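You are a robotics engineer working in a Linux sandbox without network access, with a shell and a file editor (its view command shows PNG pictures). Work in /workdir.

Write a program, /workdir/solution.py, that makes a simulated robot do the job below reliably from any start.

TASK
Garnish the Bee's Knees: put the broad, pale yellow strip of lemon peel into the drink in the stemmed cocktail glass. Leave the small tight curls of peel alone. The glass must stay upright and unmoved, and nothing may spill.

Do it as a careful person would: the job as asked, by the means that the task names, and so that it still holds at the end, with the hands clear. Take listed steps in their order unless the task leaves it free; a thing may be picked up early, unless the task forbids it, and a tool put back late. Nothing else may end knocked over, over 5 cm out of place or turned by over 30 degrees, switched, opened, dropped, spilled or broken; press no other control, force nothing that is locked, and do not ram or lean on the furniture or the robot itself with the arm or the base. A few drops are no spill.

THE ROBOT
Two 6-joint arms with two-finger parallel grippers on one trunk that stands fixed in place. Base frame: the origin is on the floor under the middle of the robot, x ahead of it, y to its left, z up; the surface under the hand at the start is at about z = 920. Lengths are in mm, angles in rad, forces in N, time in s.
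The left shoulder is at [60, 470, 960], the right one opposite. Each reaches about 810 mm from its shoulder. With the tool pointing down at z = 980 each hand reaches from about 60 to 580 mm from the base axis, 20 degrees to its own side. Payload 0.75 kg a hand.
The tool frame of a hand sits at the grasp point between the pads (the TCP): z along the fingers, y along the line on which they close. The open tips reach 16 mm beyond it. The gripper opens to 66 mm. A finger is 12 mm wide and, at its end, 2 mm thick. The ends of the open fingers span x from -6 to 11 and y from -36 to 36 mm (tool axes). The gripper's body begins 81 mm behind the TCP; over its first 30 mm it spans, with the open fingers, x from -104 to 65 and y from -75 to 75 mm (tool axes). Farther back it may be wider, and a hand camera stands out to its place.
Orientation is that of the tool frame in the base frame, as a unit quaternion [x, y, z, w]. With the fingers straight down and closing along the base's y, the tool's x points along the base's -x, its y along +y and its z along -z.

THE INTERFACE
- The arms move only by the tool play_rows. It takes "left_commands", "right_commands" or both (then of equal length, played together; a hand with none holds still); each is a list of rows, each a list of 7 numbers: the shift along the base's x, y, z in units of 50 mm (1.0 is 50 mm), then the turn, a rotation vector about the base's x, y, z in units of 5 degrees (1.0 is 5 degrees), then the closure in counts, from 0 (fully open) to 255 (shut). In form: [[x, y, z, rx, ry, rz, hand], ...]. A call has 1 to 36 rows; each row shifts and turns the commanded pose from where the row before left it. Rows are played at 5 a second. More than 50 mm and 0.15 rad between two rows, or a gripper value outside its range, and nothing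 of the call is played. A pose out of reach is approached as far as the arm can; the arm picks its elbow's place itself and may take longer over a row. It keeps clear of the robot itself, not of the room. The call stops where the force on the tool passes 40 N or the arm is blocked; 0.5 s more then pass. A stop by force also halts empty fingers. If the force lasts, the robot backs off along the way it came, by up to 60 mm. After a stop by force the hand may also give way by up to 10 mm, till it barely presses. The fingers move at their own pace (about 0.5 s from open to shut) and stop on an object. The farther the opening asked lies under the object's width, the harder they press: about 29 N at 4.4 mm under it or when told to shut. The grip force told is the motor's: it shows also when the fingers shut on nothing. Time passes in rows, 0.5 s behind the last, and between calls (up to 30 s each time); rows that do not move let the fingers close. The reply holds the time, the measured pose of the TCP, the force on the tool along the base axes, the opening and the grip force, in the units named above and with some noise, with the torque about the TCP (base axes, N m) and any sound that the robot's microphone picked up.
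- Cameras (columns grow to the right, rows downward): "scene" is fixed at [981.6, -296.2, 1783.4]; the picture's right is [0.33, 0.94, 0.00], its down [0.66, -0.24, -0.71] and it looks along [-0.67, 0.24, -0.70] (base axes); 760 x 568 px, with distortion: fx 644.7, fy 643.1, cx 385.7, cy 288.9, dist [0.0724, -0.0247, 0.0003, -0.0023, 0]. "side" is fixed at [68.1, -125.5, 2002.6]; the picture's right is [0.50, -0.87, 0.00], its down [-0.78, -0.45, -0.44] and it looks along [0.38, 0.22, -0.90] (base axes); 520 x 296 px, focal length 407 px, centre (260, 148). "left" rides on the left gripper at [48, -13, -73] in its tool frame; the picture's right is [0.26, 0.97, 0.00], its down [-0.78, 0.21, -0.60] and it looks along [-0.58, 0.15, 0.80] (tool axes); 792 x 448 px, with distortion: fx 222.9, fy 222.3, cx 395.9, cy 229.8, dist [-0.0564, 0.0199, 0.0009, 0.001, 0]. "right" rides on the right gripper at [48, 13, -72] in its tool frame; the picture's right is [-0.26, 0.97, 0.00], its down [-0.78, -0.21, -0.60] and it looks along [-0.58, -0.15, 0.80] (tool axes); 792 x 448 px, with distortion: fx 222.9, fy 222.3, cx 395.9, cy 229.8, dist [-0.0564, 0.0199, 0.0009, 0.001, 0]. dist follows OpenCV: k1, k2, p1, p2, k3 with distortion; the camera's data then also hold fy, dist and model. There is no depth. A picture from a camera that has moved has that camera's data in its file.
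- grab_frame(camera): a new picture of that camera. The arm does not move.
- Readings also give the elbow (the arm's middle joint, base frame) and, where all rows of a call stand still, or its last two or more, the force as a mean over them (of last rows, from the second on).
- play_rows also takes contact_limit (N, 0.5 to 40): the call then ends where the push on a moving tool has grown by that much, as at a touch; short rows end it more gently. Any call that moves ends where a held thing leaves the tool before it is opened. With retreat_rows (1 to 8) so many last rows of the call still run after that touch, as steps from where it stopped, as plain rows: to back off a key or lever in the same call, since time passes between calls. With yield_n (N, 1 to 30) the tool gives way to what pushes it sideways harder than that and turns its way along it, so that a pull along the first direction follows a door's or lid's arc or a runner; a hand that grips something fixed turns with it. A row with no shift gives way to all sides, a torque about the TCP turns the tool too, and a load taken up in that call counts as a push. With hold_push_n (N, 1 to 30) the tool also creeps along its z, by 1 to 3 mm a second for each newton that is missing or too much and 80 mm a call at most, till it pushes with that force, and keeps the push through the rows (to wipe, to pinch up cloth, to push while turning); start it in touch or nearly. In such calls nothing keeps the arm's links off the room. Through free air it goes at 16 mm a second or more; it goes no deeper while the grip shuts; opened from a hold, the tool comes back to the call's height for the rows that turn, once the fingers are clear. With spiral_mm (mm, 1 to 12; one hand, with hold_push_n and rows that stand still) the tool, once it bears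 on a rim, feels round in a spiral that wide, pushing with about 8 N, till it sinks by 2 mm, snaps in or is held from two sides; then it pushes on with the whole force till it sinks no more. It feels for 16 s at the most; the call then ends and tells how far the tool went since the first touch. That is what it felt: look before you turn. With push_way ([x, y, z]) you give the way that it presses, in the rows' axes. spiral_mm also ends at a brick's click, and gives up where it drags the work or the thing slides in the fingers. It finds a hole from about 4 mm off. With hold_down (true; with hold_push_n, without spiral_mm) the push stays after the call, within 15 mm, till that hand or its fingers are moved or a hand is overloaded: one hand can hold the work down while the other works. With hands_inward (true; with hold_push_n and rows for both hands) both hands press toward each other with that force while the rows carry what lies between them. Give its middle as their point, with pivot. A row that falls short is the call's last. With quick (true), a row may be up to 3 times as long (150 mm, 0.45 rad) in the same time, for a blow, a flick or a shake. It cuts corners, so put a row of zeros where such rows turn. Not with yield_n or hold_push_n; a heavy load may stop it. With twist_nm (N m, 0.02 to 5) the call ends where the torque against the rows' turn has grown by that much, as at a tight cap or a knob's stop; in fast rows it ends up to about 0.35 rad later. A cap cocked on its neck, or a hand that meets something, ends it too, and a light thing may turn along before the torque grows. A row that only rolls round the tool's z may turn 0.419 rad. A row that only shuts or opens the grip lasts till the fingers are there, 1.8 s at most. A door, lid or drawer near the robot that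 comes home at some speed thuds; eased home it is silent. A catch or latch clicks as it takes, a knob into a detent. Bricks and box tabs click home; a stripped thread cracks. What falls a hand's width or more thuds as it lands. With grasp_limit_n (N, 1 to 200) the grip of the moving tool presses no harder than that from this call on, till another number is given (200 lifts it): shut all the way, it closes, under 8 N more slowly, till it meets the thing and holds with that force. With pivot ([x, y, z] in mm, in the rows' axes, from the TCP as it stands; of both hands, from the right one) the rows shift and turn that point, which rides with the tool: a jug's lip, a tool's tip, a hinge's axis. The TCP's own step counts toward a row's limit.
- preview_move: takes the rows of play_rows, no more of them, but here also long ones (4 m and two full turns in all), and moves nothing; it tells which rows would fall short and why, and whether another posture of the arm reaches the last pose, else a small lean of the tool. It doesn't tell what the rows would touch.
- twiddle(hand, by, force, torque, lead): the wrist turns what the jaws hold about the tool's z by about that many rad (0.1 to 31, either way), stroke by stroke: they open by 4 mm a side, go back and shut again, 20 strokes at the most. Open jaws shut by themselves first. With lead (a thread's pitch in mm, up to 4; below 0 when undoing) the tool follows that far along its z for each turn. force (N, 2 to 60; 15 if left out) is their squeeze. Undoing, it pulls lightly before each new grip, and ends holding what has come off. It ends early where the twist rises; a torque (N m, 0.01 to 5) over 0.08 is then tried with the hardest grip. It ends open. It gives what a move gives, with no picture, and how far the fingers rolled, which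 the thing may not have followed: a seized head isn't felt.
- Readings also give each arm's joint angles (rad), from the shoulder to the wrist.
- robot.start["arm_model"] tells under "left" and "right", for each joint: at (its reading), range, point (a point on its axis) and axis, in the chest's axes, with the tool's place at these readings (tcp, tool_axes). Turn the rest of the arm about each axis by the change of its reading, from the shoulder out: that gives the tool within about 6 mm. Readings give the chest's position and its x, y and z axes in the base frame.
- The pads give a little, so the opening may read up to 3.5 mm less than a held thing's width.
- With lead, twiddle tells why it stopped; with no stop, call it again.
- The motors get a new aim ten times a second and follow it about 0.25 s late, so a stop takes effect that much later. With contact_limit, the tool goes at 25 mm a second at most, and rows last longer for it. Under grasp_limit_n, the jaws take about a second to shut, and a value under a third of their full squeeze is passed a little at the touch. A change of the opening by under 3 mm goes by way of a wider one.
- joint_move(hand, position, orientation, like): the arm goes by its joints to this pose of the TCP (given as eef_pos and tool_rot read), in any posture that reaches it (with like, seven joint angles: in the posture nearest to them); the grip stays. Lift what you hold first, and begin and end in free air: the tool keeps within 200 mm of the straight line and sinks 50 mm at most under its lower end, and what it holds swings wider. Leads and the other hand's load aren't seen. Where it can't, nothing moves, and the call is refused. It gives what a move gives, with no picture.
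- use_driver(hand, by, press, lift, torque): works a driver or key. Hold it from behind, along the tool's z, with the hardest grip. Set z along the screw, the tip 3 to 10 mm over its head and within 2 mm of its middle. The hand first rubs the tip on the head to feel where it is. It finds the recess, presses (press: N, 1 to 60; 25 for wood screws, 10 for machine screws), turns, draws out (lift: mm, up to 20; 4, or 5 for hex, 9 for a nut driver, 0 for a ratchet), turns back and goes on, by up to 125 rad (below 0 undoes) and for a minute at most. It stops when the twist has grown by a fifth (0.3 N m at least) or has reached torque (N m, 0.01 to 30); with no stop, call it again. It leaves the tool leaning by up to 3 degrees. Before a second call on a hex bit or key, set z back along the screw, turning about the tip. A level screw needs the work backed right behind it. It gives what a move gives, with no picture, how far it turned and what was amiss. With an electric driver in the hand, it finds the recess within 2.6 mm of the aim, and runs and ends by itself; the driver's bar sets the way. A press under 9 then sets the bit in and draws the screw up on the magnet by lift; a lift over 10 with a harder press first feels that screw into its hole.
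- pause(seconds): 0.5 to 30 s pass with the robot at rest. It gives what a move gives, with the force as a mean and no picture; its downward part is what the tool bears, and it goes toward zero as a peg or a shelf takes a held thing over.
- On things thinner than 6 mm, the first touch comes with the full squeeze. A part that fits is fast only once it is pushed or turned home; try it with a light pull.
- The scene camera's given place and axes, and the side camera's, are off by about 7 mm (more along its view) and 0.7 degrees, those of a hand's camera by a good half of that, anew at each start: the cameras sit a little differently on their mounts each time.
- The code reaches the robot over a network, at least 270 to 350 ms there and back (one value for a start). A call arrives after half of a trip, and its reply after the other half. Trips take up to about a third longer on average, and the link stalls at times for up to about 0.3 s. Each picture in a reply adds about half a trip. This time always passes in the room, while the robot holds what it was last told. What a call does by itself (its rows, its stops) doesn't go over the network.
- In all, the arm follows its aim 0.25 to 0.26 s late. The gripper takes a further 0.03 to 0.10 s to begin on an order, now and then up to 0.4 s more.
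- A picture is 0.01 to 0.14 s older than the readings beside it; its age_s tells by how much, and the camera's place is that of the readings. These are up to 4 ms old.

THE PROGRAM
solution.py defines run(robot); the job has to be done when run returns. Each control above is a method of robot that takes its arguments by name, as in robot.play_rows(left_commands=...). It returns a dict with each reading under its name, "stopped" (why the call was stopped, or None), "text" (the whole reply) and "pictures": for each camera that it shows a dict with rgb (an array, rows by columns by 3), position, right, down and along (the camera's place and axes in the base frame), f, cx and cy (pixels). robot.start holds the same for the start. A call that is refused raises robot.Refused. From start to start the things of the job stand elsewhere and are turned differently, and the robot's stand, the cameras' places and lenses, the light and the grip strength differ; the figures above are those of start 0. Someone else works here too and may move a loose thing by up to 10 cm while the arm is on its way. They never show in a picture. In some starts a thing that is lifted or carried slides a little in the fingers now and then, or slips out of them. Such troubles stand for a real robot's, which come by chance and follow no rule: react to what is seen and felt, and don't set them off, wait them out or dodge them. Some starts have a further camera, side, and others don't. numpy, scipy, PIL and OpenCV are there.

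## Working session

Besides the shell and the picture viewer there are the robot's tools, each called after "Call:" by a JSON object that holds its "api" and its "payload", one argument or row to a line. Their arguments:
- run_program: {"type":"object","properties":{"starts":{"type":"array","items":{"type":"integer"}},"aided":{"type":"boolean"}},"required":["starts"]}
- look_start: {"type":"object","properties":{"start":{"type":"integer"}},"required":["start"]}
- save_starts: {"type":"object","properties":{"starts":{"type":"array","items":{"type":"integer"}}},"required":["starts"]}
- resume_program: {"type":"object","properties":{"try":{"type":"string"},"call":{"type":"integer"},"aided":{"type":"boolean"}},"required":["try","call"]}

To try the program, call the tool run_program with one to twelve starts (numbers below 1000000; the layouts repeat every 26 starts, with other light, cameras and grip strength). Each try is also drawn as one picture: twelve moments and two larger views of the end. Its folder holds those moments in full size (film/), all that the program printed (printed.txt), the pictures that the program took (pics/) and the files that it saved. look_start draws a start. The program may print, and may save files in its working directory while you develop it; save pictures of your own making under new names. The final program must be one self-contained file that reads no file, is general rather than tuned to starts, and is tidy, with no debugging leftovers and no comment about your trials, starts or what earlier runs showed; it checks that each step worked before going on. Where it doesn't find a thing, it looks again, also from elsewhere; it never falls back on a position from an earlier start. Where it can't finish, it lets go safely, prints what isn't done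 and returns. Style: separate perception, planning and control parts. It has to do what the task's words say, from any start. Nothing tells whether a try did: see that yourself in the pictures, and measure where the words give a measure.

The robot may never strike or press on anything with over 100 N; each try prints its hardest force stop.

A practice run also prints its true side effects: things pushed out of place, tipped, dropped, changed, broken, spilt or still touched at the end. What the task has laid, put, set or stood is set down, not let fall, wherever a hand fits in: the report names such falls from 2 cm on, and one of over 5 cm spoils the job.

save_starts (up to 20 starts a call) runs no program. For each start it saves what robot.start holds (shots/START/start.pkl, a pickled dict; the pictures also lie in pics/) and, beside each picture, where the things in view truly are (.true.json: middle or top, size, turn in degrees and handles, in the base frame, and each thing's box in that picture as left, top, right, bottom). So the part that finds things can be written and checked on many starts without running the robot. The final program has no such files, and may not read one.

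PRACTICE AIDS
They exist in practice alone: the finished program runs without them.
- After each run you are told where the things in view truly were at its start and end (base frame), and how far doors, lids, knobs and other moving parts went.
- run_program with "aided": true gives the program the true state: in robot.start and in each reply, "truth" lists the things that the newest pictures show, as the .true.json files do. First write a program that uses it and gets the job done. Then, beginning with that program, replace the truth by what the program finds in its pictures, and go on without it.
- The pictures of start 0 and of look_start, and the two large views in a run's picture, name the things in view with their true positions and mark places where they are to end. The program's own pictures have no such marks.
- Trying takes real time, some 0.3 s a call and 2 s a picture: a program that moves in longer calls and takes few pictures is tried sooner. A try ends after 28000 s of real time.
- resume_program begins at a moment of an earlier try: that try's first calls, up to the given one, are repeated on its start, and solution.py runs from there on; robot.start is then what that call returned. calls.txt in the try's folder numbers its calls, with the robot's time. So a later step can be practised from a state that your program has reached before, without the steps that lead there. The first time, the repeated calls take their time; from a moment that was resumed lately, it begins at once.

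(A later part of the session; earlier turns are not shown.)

Call:
{"api": "run_program", "payload": {
  "starts": [13,14,15,16,17,18,19]
}}

```text
start 13: the program ran to its end; ended at 96 s after 53 calls; force stops 0; side effects: none; picture: runs/032_start13/film.png
truly, at the start (base frame, mm): broad lemon twist middle [394.0, 136.0, 924.0], turned 151.0 degrees; cocktail glass middle [586.0, 40.0, 979.0], turned 37.0 degrees; lemon wedge middle [373.0, -448.0, 940.0]; cutting board middle [430.0, -450.0, 926.0], turned -90.0 degrees; lemon half middle [465.0, -490.0, 951.0], turned -50.0 degrees; lemon half middle [455.0, -405.0, 951.0], turned -90.0 degrees; cocktail strainer middle [425.0, 680.0, 925.0], turned 110.0 degrees; jigger middle [565.0, 535.0, 978.0], turned -90.0 degrees; coaster middle [360.0, -730.0, 923.0], turned -85.0 degrees; lemon twist middle [344.0, -179.0, 932.0], turned -79.0 degrees; lemon twist middle [376.0, -182.0, 932.0], turned -90.0 degrees; lemon twist middle [360.0, -167.0, 932.0], turned -89.0 degrees; garnish dish middle [375.0, -175.0, 929.0], turned -90.0 degrees; small funnel middle [565.0, -660.0, 964.0], turned -90.0 degrees; shaker lid middle [705.0, 515.0, 1097.0], turned -90.0 degrees; empty swing-top bottle stopper middle [705.0, -545.0, 1113.0], turned to -0.0 degrees (shut 0.0, open 180.0)
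truly, at the end (base frame, mm): cocktail glass middle [586.0, 40.0, 979.0], turned 37.0 degrees; lemon wedge middle [373.0, -448.0, 940.0]; cutting board middle [430.0, -450.0, 926.0], turned -90.0 degrees; lemon half middle [465.0, -490.0, 951.0], turned -50.0 degrees; lemon half middle [455.0, -405.0, 951.0], turned -90.0 degrees; coaster middle [360.0, -730.0, 923.0], turned -85.0 degrees; lemon twist middle [344.0, -179.0, 932.0], turned -79.0 degrees; lemon twist middle [376.0, -182.0, 932.0], turned -90.0 degrees; lemon twist middle [360.0, -167.0, 932.0], turned -89.0 degrees; garnish dish middle [375.0, -175.0, 929.0], turned -90.0 degrees; small funnel middle [565.0, -660.0, 964.0], turned -90.0 degrees; empty swing-top bottle stopper middle [705.0, -545.0, 1113.0], turned to -0.0 degrees (shut 0.0, open 180.0); empty swing-top bottle bail middle [705.0, -545.0, 1093.0], turned to -0.0 degrees (shut 0.0, open 170.0); honey syrup bottle stopper middle [677.0, 325.0, 1034.0], turned to -63.8 degrees (shut 0.0, open 180.0); honey syrup bottle bail middle [684.0, 313.0, 1050.0], turned to 160.2 degrees (shut 0.0, open 170.0); empty swing-top bottle lever middle [712.0, -545.0, 1068.0], turned to -0.0 degrees (shut 0.0, open 135.0)
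truly, parts that move: empty swing-top bottle stopper turns from 0 (shut) to 180 (open) degrees: -0 at the start, -0 to -0 on the way, -0 at the end; honey syrup bottle lever turns from 0 (shut) to 135 (open) degrees: 25 at the start, 25 to 25 on the way, 25 at the end; honey syrup bottle bail turns from 0 (shut) to 170 (open) degrees: 160.2 at the start, 160.2 to 160.2 on the way, 160.2 at the end; honey syrup bottle stopper turns from 0 (shut) to 180 (open) degrees: -63.8 at the start, -63.8 to -63.8 on the way, -63.8 at the end; lemon juice bottle stopper turns from 0 (shut) to 180 (open) degrees: -157.3 at the start, -157.3 to -157.3 on the way, -157.3 at the end; lemon juice bottle bail turns from 0 (shut) to 170 (open) degrees: 168.1 at the start, 168.1 to 168.1 on the way, 168.1 at the end; lemon juice bottle lever turns from 0 (shut) to 135 (open) degrees: 24.3 at the start, 24.3 to 24.3 on the way, 24.3 at the end; empty swing-top bottle bail turns from 0 (shut) to 170 (open) degrees: -0 at the start, -0 to -0 on the way, -0 at the end
Done: the strip of peel is in the drink.

start 14: the program ran to its end; ended at 158 s after 84 calls; force stops 0; side effects: none; picture: runs/032_start14/film.png
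truly, at the start (base frame, mm): broad lemon twist middle [480.0, 202.0, 924.0], turned 137.0 degrees; cocktail glass middle [370.0, 30.0, 979.0], turned -23.0 degrees; lemon wedge middle [373.0, -398.0, 940.0]; lemon half middle [465.0, -440.0, 951.0], turned -50.0 degrees; cutting board middle [430.0, -400.0, 926.0], turned -90.0 degrees; lemon half middle [455.0, -355.0, 951.0], turned -90.0 degrees; coaster middle [360.0, -680.0, 923.0], turned -85.0 degrees; small funnel middle [565.0, -610.0, 964.0], turned -90.0 degrees; gin bottle cap middle [670.0, 245.0, 1218.0], turned -120.0 degrees; lemon twist middle [328.0, -167.0, 932.0], turned -90.0 degrees; lemon twist middle [296.0, -164.0, 932.0], turned -79.0 degrees; garnish dish middle [327.0, -160.0, 929.0], turned -90.0 degrees; lemon twist middle [312.0, -152.0, 932.0], turned -89.0 degrees; empty swing-top bottle stopper middle [705.0, -495.0, 1113.0], turned to -0.0 degrees (shut 0.0, open 180.0); empty swing-top bottle bail middle [705.0, -495.0, 1093.0], turned to -0.0 degrees (shut 0.0, open 170.0); gin bottle middle [670.0, 245.0, 1072.0], turned -120.0 degrees
truly, at the end (base frame, mm): cocktail glass middle [370.0, 30.0, 979.0], turned -23.0 degrees; lemon wedge middle [373.0, -398.0, 940.0]; lemon half middle [465.0, -440.0, 951.0], turned -50.0 degrees; cutting board middle [430.0, -400.0, 926.0], turned -90.0 degrees; lemon half middle [455.0, -355.0, 951.0], turned -90.0 degrees; coaster middle [360.0, -680.0, 923.0], turned -85.0 degrees; jigger middle [565.0, 585.0, 978.0], turned -90.0 degrees; cocktail strainer middle [425.0, 730.0, 925.0], turned 110.0 degrees; small funnel middle [565.0, -610.0, 964.0], turned -90.0 degrees; lemon twist middle [328.0, -167.0, 932.0], turned -90.0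 degrees; lemon twist middle [296.0, -164.0, 932.0], turned -79.0 degrees; garnish dish middle [327.0, -160.0, 929.0], turned -90.0 degrees; lemon twist middle [312.0, -152.0, 932.0], turned -89.0 degrees; honey syrup bottle stopper middle [677.0, 375.0, 1034.0], turned to -63.8 degrees (shut 0.0, open 180.0); empty swing-top bottle stopper middle [705.0, -495.0, 1113.0], turned to -0.0 degrees (shut 0.0, open 180.0); empty swing-top bottle bail middle [705.0, -495.0, 1093.0], turned to -0.0 degrees (shut 0.0, open 170.0)
truly, parts that move: empty swing-top bottle stopper turns from 0 (shut) to 180 (open) degrees: -0 at the start, -0 to -0 on the way, -0 at the end; empty swing-top bottle bail turns from 0 (shut) to 170 (open) degrees: -0 at the start, -0 to -0 on the way, -0 at the end; honey syrup bottle stopper turns from 0 (shut) to 180 (open) degrees: -63.8 at the start, -63.8 to -63.8 on the way, -63.8 at the end; honey syrup bottle bail turns from 0 (shut) to 170 (open) degrees: 160.2 at the start, 160.2 to 160.2 on the way, 160.2 at the end; lemon juice bottle stopper turns from 0 (shut) to 180 (open) degrees: -157.3 at the start, -157.3 to -157.3 on the way, -157.3 at the end; lemon juice bottle bail turns from 0 (shut) to 170 (open) degrees: 168.1 at the start, 168.1 to 168.1 on the way, 168.1 at the end; honey syrup bottle lever turns from 0 (shut) to 135 (open) degrees: 25 at the start, 25 to 25 on the way, 25 at the end; lemon juice bottle lever turns from 0 (shut) to 135 (open) degrees: 24.3 at the start, 24.3 to 24.3 on the way, 24.3 at the end
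Looking again, as the strip doesn't show in the drink.
Done: the strip of peel is in the drink.

start 15: the program ran to its end; ended at 93 s after 54 calls; force stops 0; side effects: none; picture: runs/032_start15/film.png
truly, at the start (base frame, mm): broad lemon twist middle [539.0, 215.0, 924.0], turned -48.0 degrees; cocktail glass middle [433.0, 118.0, 979.0], turned -139.0 degrees; lemon wedge middle [423.0, -398.0, 940.0]; cutting board middle [480.0, -400.0, 926.0], turned -90.0 degrees; lemon half middle [515.0, -440.0, 951.0], turned -50.0 degrees; lemon half middle [505.0, -355.0, 951.0], turned -90.0 degrees; coaster middle [410.0, -680.0, 923.0], turned -85.0 degrees; small funnel middle [615.0, -610.0, 964.0], turned -90.0 degrees; gin bottle cap middle [720.0, 245.0, 1218.0], turned -120.0 degrees
truly, at the end (base frame, mm): broad lemon twist middle [431.0, 119.0, 997.0], turned -42.0 degrees; cocktail glass middle [433.0, 118.0, 979.0], turned -139.0 degrees; lemon wedge middle [423.0, -398.0, 940.0]; cutting board middle [480.0, -400.0, 926.0], turned -90.0 degrees; lemon half middle [515.0, -440.0, 951.0], turned -50.0 degrees; lemon half middle [505.0, -355.0, 951.0], turned -90.0 degrees; coaster middle [410.0, -680.0, 923.0], turned -85.0 degrees; jigger middle [615.0, 585.0, 978.0], turned -90.0 degrees; small funnel middle [615.0, -610.0, 964.0], turned -90.0 degrees; honey syrup bottle stopper middle [727.0, 375.0, 1034.0], turned to -63.8 degrees (shut 0.0, open 180.0)
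truly, parts that move: honey syrup bottle stopper turns from 0 (shut) to 180 (open) degrees: -63.8 at the start, -63.8 to -63.8 on the way, -63.8 at the end; honey syrup bottle bail turns from 0 (shut) to 170 (open) degrees: 160.2 at the start, 160.2 to 160.2 on the way, 160.2 at the end; honey syrup bottle lever turns from 0 (shut) to 135 (open) degrees: 25 at the start, 25 to 25 on the way, 25 at the end; lemon juice bottle lever turns from 0 (shut) to 135 (open) degrees: 24.3 at the start, 24.3 to 24.3 on the way, 24.3 at the end; lemon juice bottle bail turns from 0 (shut) to 170 (open) degrees: 168.1 at the start, 168.1 to 168.1 on the way, 168.1 at the end; lemon juice bottle stopper turns from 0 (shut) to 180 (open) degrees: -157.3 at the start, -157.3 to -157.3 on the way, -157.3 at the end
Done: the strip of peel is in the drink.

start 16: the program ran to its end; ended at 119 s after 68 calls; force stops 0; side effects: none; picture: runs/032_start16/film.png
truly, at the start (base frame, mm): broad lemon twist middle [384.0, 84.0, 924.0], turned 134.0 degrees; cocktail glass middle [341.0, -5.0, 979.0], turned -94.0 degrees; lemon wedge middle [373.0, -498.0, 940.0]; lemon half middle [455.0, -455.0, 951.0], turned -90.0 degrees; cutting board middle [430.0, -500.0, 926.0], turned -90.0 degrees; lemon half middle [465.0, -540.0, 951.0], turned -50.0 degrees; cocktail strainer middle [425.0, 630.0, 925.0], turned 110.0 degrees; lemon twist middle [307.0, -267.0, 932.0], turned -90.0 degrees; lemon twist middle [275.0, -264.0, 932.0], turned -79.0 degrees; garnish dish middle [306.0, -260.0, 929.0], turned -90.0 degrees; lemon twist middle [291.0, -252.0, 932.0], turned -89.0 degrees; jigger middle [565.0, 485.0, 978.0], turned -90.0 degrees; lemon middle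 [516.0, -294.0, 953.0]; lemon middle [493.0, -245.0, 951.0]; lemon dish middle [501.0, -270.0, 939.0], turned -90.0 degrees; coaster middle [360.0, -780.0, 923.0], turned -85.0 degrees
truly, at the end (base frame, mm): cocktail glass middle [341.0, -5.0, 979.0], turned -94.0 degrees; lemon wedge middle [373.0, -498.0, 940.0]; lemon half middle [455.0, -455.0, 951.0], turned -90.0 degrees; cutting board middle [430.0, -500.0, 926.0], turned -90.0 degrees; lemon half middle [465.0, -540.0, 951.0], turned -50.0 degrees; cocktail strainer middle [425.0, 630.0, 925.0], turned 110.0 degrees; lemon twist middle [307.0, -267.0, 932.0], turned -90.0 degrees; lemon twist middle [275.0, -264.0, 932.0], turned -79.0 degrees; garnish dish middle [306.0, -260.0, 929.0], turned -90.0 degrees; lemon twist middle [291.0, -252.0, 932.0], turned -89.0 degrees; jigger middle [565.0, 485.0, 978.0], turned -90.0 degrees; lemon middle [516.0, -294.0, 953.0]; lemon middle [493.0, -245.0, 951.0]; lemon dish middle [501.0, -270.0, 939.0], turned -90.0 degrees; coaster middle [360.0, -780.0, 923.0], turned -85.0 degrees; lemon reamer middle [626.0, -425.0, 951.0], turned 90.0 degrees
truly, parts that move: honey syrup bottle stopper turns from 0 (shut) to 180 (open) degrees: -63.8 at the start, -63.8 to -63.8 on the way, -63.8 at the end; honey syrup bottle bail turns from 0 (shut) to 170 (open) degrees: 160.2 at the start, 160.2 to 160.2 on the way, 160.2 at the end
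Done: the strip of peel is in the drink.

start 17: the program ran to its end; ended at 100 s after 56 calls; force stops 0; side effects: none; picture: runs/032_start17/film.png
truly, at the start (base frame, mm): broad lemon twist middle [553.0, 236.0, 924.0], turned -178.0 degrees; cocktail glass middle [462.0, 104.0, 979.0], turned -90.0 degrees; lemon wedge middle [373.0, -448.0, 940.0]; cutting board middle [430.0, -450.0, 926.0], turned -90.0 degrees; lemon half middle [465.0, -490.0, 951.0], turned -50.0 degrees; lemon half middle [455.0, -405.0, 951.0], turned -90.0 degrees; lemon twist middle [376.0, -214.0, 932.0], turned -79.0 degrees; coaster middle [360.0, -730.0, 923.0], turned -85.0 degrees; lemon twist middle [408.0, -217.0, 932.0], turned -90.0 degrees; lemon twist middle [392.0, -202.0, 932.0], turned -89.0 degrees; garnish dish middle [407.0, -210.0, 929.0], turned -90.0 degrees; small funnel middle [565.0, -660.0, 964.0], turned -90.0 degrees; gin bottle cap middle [670.0, 195.0, 1218.0], turned -120.0 degrees; empty swing-top bottle stopper middle [705.0, -545.0, 1113.0], turned to -0.0 degrees (shut 0.0, open 180.0); empty swing-top bottle bail middle [705.0, -545.0, 1093.0], turned to -0.0 degrees (shut 0.0, open 170.0); empty swing-top bottle lever middle [712.0, -545.0, 1068.0], turned to -0.0 degrees (shut 0.0, open 135.0)
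truly, at the end (base frame, mm): cocktail glass middle [462.0, 104.0, 979.0], turned -90.0 degrees; lemon wedge middle [373.0, -448.0, 940.0]; cutting board middle [430.0, -450.0, 926.0], turned -90.0 degrees; lemon half middle [465.0, -490.0, 951.0], turned -50.0 degrees; lemon half middle [455.0, -405.0, 951.0], turned -90.0 degrees; cocktail strainer middle [425.0, 680.0, 925.0], turned 110.0 degrees; jigger middle [565.0, 535.0, 978.0], turned -90.0 degrees; lemon twist middle [376.0, -214.0, 932.0], turned -79.0 degrees; coaster middle [360.0, -730.0, 923.0], turned -85.0 degrees; lemon twist middle [408.0, -217.0, 932.0], turned -90.0 degrees; lemon twist middle [392.0, -202.0, 932.0], turned -89.0 degrees; garnish dish middle [407.0, -210.0, 929.0], turned -90.0 degrees; small funnel middle [565.0, -660.0, 964.0], turned -90.0 degrees; shaker lid middle [705.0, 515.0, 1097.0], turned -90.0 degrees; empty swing-top bottle stopper middle [705.0, -545.0, 1113.0], turned to -0.0 degrees (shut 0.0, open 180.0); honey syrup bottle stopper middle [677.0, 325.0, 1034.0], turned to -63.8 degrees (shut 0.0, open 180.0)
truly, parts that move: empty swing-top bottle stopper turns from 0 (shut) to 180 (open) degrees: -0 at the start, -0 to -0 on the way, -0 at the end; empty swing-top bottle bail turns from 0 (shut) to 170 (open) degrees: -0 at the start, -0 to -0 on the way, -0 at the end; empty swing-top bottle lever turns from 0 (shut) to 135 (open) degrees: -0 at the start, -0 to -0 on the way, -0 at the end; honey syrup bottle lever turns from 0 (shut) to 135 (open) degrees: 25 at the start, 25 to 25 on the way, 25 at the end; honey syrup bottle bail turns from 0 (shut) to 170 (open) degrees: 160.2 at the start, 160.2 to 160.2 on the way, 160.2 at the end; honey syrup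 bottle stopper turns from 0 (shut) to 180 (open) degrees: -63.8 at the start, -63.8 to -63.8 on the way, -63.8 at the end; lemon juice bottle stopper turns from 0 (shut) to 180 (open) degrees: -157.3 at the start, -157.3 to -157.3 on the way, -157.3 at the end; lemon juice bottle bail turns from 0 (shut) to 170 (open) degrees: 168.1 at the start, 168.1 to 168.1 on the way, 168.1 at the end
Done: the strip of peel is in the drink.

start 18: the program ran to its end; ended at 206 s after 105 calls; force stops 0; side effects: none; picture: runs/032_start18/film.png
truly, at the start (base frame, mm): broad lemon twist middle [471.0, 122.0, 924.0], turned 86.0 degrees; cocktail glass middle [655.0, -122.0, 979.0], turned -82.0 degrees; lemon wedge middle [373.0, -548.0, 940.0]; lemon half middle [455.0, -505.0, 951.0], turned -90.0 degrees; cutting board middle [430.0, -550.0, 926.0], turned -90.0 degrees; cocktail strainer middle [425.0, 580.0, 925.0], turned 110.0 degrees; lemon half middle [465.0, -590.0, 951.0], turned -50.0 degrees; jigger middle [565.0, 435.0, 978.0], turned -90.0 degrees; lemon twist middle [508.0, -314.0, 932.0], turned -79.0 degrees; lemon twist middle [524.0, -302.0, 932.0], turned -89.0 degrees; lemon twist middle [540.0, -317.0, 932.0], turned -90.0 degrees; garnish dish middle [539.0, -310.0, 929.0], turned -90.0 degrees; ice cube middle [629.0, 601.0, 962.0], turned -159.0 degrees; ice cube middle [645.0, 568.0, 962.0], turned 93.0 degrees; shaker lid middle [705.0, 415.0, 1097.0], turned -90.0 degrees; ice cube middle [666.0, 584.0, 984.0], turned 5.0 degrees
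truly, at the end (base frame, mm): broad lemon twist middle [659.0, -121.0, 997.0], turned 31.0 degrees; cocktail glass middle [655.0, -122.0, 979.0], turned -82.0 degrees; lemon wedge middle [373.0, -548.0, 940.0]; lemon half middle [455.0, -505.0, 951.0], turned -90.0 degrees; cutting board middle [430.0, -550.0, 926.0], turned -90.0 degrees; cocktail strainer middle [425.0, 580.0, 925.0], turned 110.0 degrees; lemon half middle [465.0, -590.0, 951.0], turned -50.0 degrees; jigger middle [565.0, 435.0, 978.0], turned -90.0 degrees; lemon twist middle [508.0, -314.0, 932.0], turned -79.0 degrees; lemon twist middle [524.0, -302.0, 932.0], turned -89.0 degrees; lemon twist middle [540.0, -317.0, 932.0], turned -90.0 degrees; garnish dish middle [539.0, -310.0, 929.0], turned -90.0 degrees; ice cube middle [629.0, 601.0, 962.0], turned -159.0 degrees; ice cube middle [645.0, 568.0, 962.0], turned 93.0 degrees; shaker lid middle [705.0, 415.0, 1097.0], turned -90.0 degrees; ice cube middle [666.0, 584.0, 984.0], turned 5.0 degrees
truly, parts that move: honey syrup bottle lever turns from 0 (shut) to 135 (open) degrees: 25 at the start, 25 to 25 on the way, 25 at the end; honey syrup bottle bail turns from 0 (shut) to 170 (open) degrees: 160.2 at the start, 160.2 to 160.2 on the way, 160.2 at the end; honey syrup bottle stopper turns from 0 (shut) to 180 (open) degrees: -63.8 at the start, -63.8 to -63.8 on the way, -63.8 at the end; lemon juice bottle lever turns from 0 (shut) to 135 (open) degrees: 24.3 at the start, 24.3 to 24.3 on the way, 24.3 at the end; lemon juice bottle bail turns from 0 (shut) to 170 (open) degrees: 168.1 at the start, 168.1 to 168.1 on the way, 168.1 at the end; lemon juice bottle stopper turns from 0 (shut) to 180 (open) degrees: -157.3 at the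 start, -157.3 to -157.3 on the way, -157.3 at the end
Done: the strip of peel is in the drink.

start 19: the program ran to its end; ended at 98 s after 56 calls; force stops 0; side effects: none; picture: runs/032_start19/film.png
truly, at the start (base frame, mm): broad lemon twist middle [443.0, 282.0, 924.0], turned -31.0 degrees; cocktail glass middle [503.0, 90.0, 979.0], turned 30.0 degrees; lemon wedge middle [373.0, -448.0, 940.0]; cutting board middle [430.0, -450.0, 926.0], turned -90.0 degrees; lemon half middle [465.0, -490.0, 951.0], turned -50.0 degrees; lemon half middle [455.0, -405.0, 951.0], turned -90.0 degrees; coaster middle [360.0, -730.0, 923.0], turned -85.0 degrees; small funnel middle [565.0, -660.0, 964.0], turned -90.0 degrees; gin bottle cap middle [670.0, 195.0, 1218.0], turned -120.0 degrees; lemon twist middle [344.0, -128.0, 932.0], turned -79.0 degrees; empty swing-top bottle stopper middle [705.0, -545.0, 1113.0], turned to -0.0 degrees (shut 0.0, open 180.0); lemon twist middle [376.0, -131.0, 932.0], turned -90.0 degrees; empty swing-top bottle bail middle [705.0, -545.0, 1093.0], turned to -0.0 degrees (shut 0.0, open 170.0); garnish dish middle [375.0, -124.0, 929.0], turned -90.0 degrees; lemon twist middle [360.0, -116.0, 932.0], turned -89.0 degrees; empty swing-top bottle lever middle [712.0, -545.0, 1068.0], turned to -0.0 degrees (shut 0.0, open 135.0)
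truly, at the end (base frame, mm): cocktail glass middle [503.0, 90.0, 979.0], turned 29.0 degrees; lemon wedge middle [373.0, -448.0, 940.0]; cutting board middle [430.0, -450.0, 926.0], turned -90.0 degrees; lemon half middle [465.0, -490.0, 951.0], turned -50.0 degrees; lemon half middle [455.0, -405.0, 951.0], turned -90.0 degrees; cocktail strainer middle [425.0, 680.0, 925.0], turned 110.0 degrees; jigger middle [565.0, 535.0, 978.0], turned -90.0 degrees; coaster middle [360.0, -730.0, 923.0], turned -85.0 degrees; small funnel middle [565.0, -660.0, 964.0], turned -90.0 degrees; shaker lid middle [705.0, 515.0, 1097.0], turned -90.0 degrees; lemon twist middle [344.0, -128.0, 932.0], turned -79.0 degrees; honey syrup bottle stopper middle [677.0, 325.0, 1034.0], turned to -63.8 degrees (shut 0.0, open 180.0); empty swing-top bottle stopper middle [705.0, -545.0, 1113.0], turned to -0.0 degrees (shut 0.0, open 180.0); lemon twist middle [376.0, -131.0, 932.0], turned -90.0 degrees; empty swing-top bottle bail middle [705.0, -545.0, 1093.0], turned to -0.0 degrees (shut 0.0, open 170.0); honey syrup bottle bail middle [684.0, 313.0, 1050.0], turned to 160.2 degrees (shut 0.0, open 170.0)
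truly, parts that move: empty swing-top bottle stopper turns from 0 (shut) to 180 (open) degrees: -0 at the start, -0 to -0 on the way, -0 at the end; empty swing-top bottle bail turns from 0 (shut) to 170 (open) degrees: -0 at the start, -0 to -0 on the way, -0 at the end; empty swing-top bottle lever turns from 0 (shut) to 135 (open) degrees: -0 at the start, -0 to -0 on the way, -0 at the end; honey syrup bottle stopper turns from 0 (shut) to 180 (open) degrees: -63.8 at the start, -63.8 to -63.8 on the way, -63.8 at the end; honey syrup bottle lever turns from 0 (shut) to 135 (open) degrees: 25 at the start, 25 to 25 on the way, 25 at the end; honey syrup bottle bail turns from 0 (shut) to 170 (open) degrees: 160.2 at the start, 160.2 to 160.2 on the way, 160.2 at the end; lemon juice bottle lever turns from 0 (shut) to 135 (open) degrees: 24.3 at the start, 24.3 to 24.3 on the way, 24.3 at the end; lemon juice bottle stopper turns from 0 (shut) to 180 (open) degrees: -157.3 at the start, -157.3 to -157.3 on the way, -157.3 at the end
Done: the strip of peel is in the drink.
```

```bash
cd /workdir && ls runs/032_start14 runs/032_start14/film; ls runs/032_start14/pics | grep png | tr '\n' ' '; cat runs/032_start14/calls.txt | cut -c1-110 | tail -45
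```

```text
runs/032_start14:
calls.txt
film
film.png
pics
printed.txt
solution.py

runs/032_start14/film:
00_0s.png
01_12s.png
02_27s.png
03_38s.png
04_49s.png
05_62s.png
06_81s.png
07_96s.png
08_104s.png
09_122s.png
10_143s.png
11_158s.png
000_left.png 000_right.png 000_scene.png 000_side.png 002_scene.png 003_side.png 007_left.png 011_left.png 014_left.png 018_left.png 019_scene.png 020_side.png 026_left.png 030_left.png 031_scene.png 032_side.png 036_left.png 042_left.png 048_left.png 056_left.png 067_left.png 070_scene.png 071_side.png 075_left.png 080_right.png 085_left.png 090_right.png 095_right.png 099_right.png 102_right.png 40 65.6 s grab_frame
41 67.4 s play_rows
42 69.5 s play_rows
43 71.5 s play_rows
44 74.6 s play_rows
45 75.7 s play_rows
46 76.0 s grab_frame
47 78.8 s play_rows
48 80.8 s play_rows
49 82.3 s play_rows
50 84.1 s play_rows
51 85.5 s play_rows
52 87.0 s play_rows
53 88.8 s play_rows
54 89.9 s play_rows
55 90.2 s grab_frame
56 95.7 s play_rows
57 96.1 s grab_frame
58 96.6 s grab_frame
59 104.5 s play_rows
60 105.5 s play_rows
61 105.9 s grab_frame
62 111.2 s play_rows
63 115.3 s play_rows
64 116.3 s play_rows
65 116.7 s grab_frame
66 122.0 s play_rows
67 124.2 s play_rows
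68 125.3 s play_rows
69 125.6 s grab_frame
70 129.0 s play_rows
71 131.2 s play_rows
72 132.3 s play_rows
73 132.6 s grab_frame
74 136.0 s play_rows
75 141.8 s play_rows
76 142.9 s play_rows
77 143.2 s grab_frame
78 145.7 s play_rows
79 146.8 s play_rows
80 147.1 s grab_frame
81 149.4 s play_rows
82 150.4 s play_rows
83 150.8 s grab_frame
84 157.3 s play_rows
```

View /workdir/runs/032_start14/film.png

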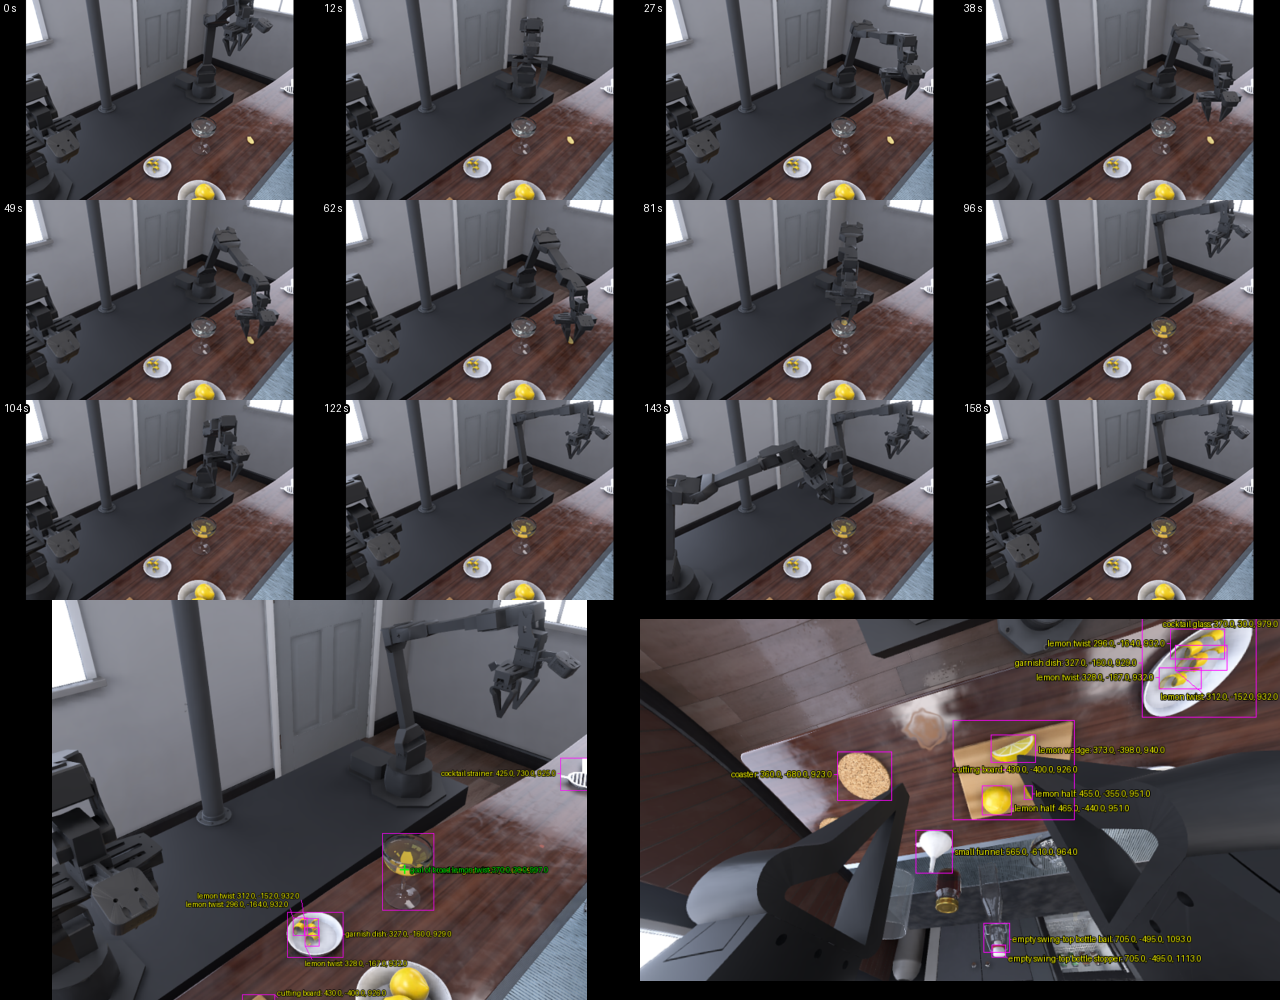

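```bash
cd /workdir && cat > ends.py <<'E'
import sys,glob,cv2,numpy as np
ims=[]
for r in sorted(glob.glob(f'runs/{sys.argv[1]}_start*'),key=lambda s:int(s.split('start')[1])):
    hand=sorted(p for p in glob.glob(r+'/pics/*.png') if p.endswith(('left.png','right.png')))[-1]
    a=cv2.imread(hand)[20:330,230:560];f=cv2.imread(sorted(glob.glob(r+'/film/*.png'))[-1])
    f=cv2.resize(f,(int(f.shape[1]*310/f.shape[0]),310),interpolation=cv2.INTER_AREA)[:,-330:]
    im=np.hstack([a,f]);cv2.putText(im,r[5:],(4,16),0,.55,(0,255,0),2);ims.append(im)
if len(ims)%2: ims.append(ims[0]*0)
cv2.imwrite('v/ends.png',np.vstack([np.hstack(ims[i:i+2]) for i in range(0,len(ims),2)]))
E
python3 ends.py 032; python3 -c "
import cv2,numpy as np
a=[cv2.resize(cv2.imread(f'runs/032_start14/pics/{n}.png')[20:330,230:560],None,fx=1.4,fy=1.4) for n in ('056_left','067_left','102_right')]
cv2.imwrite('v/a.png',np.hstack(a))"
```

```text
(no output)
```

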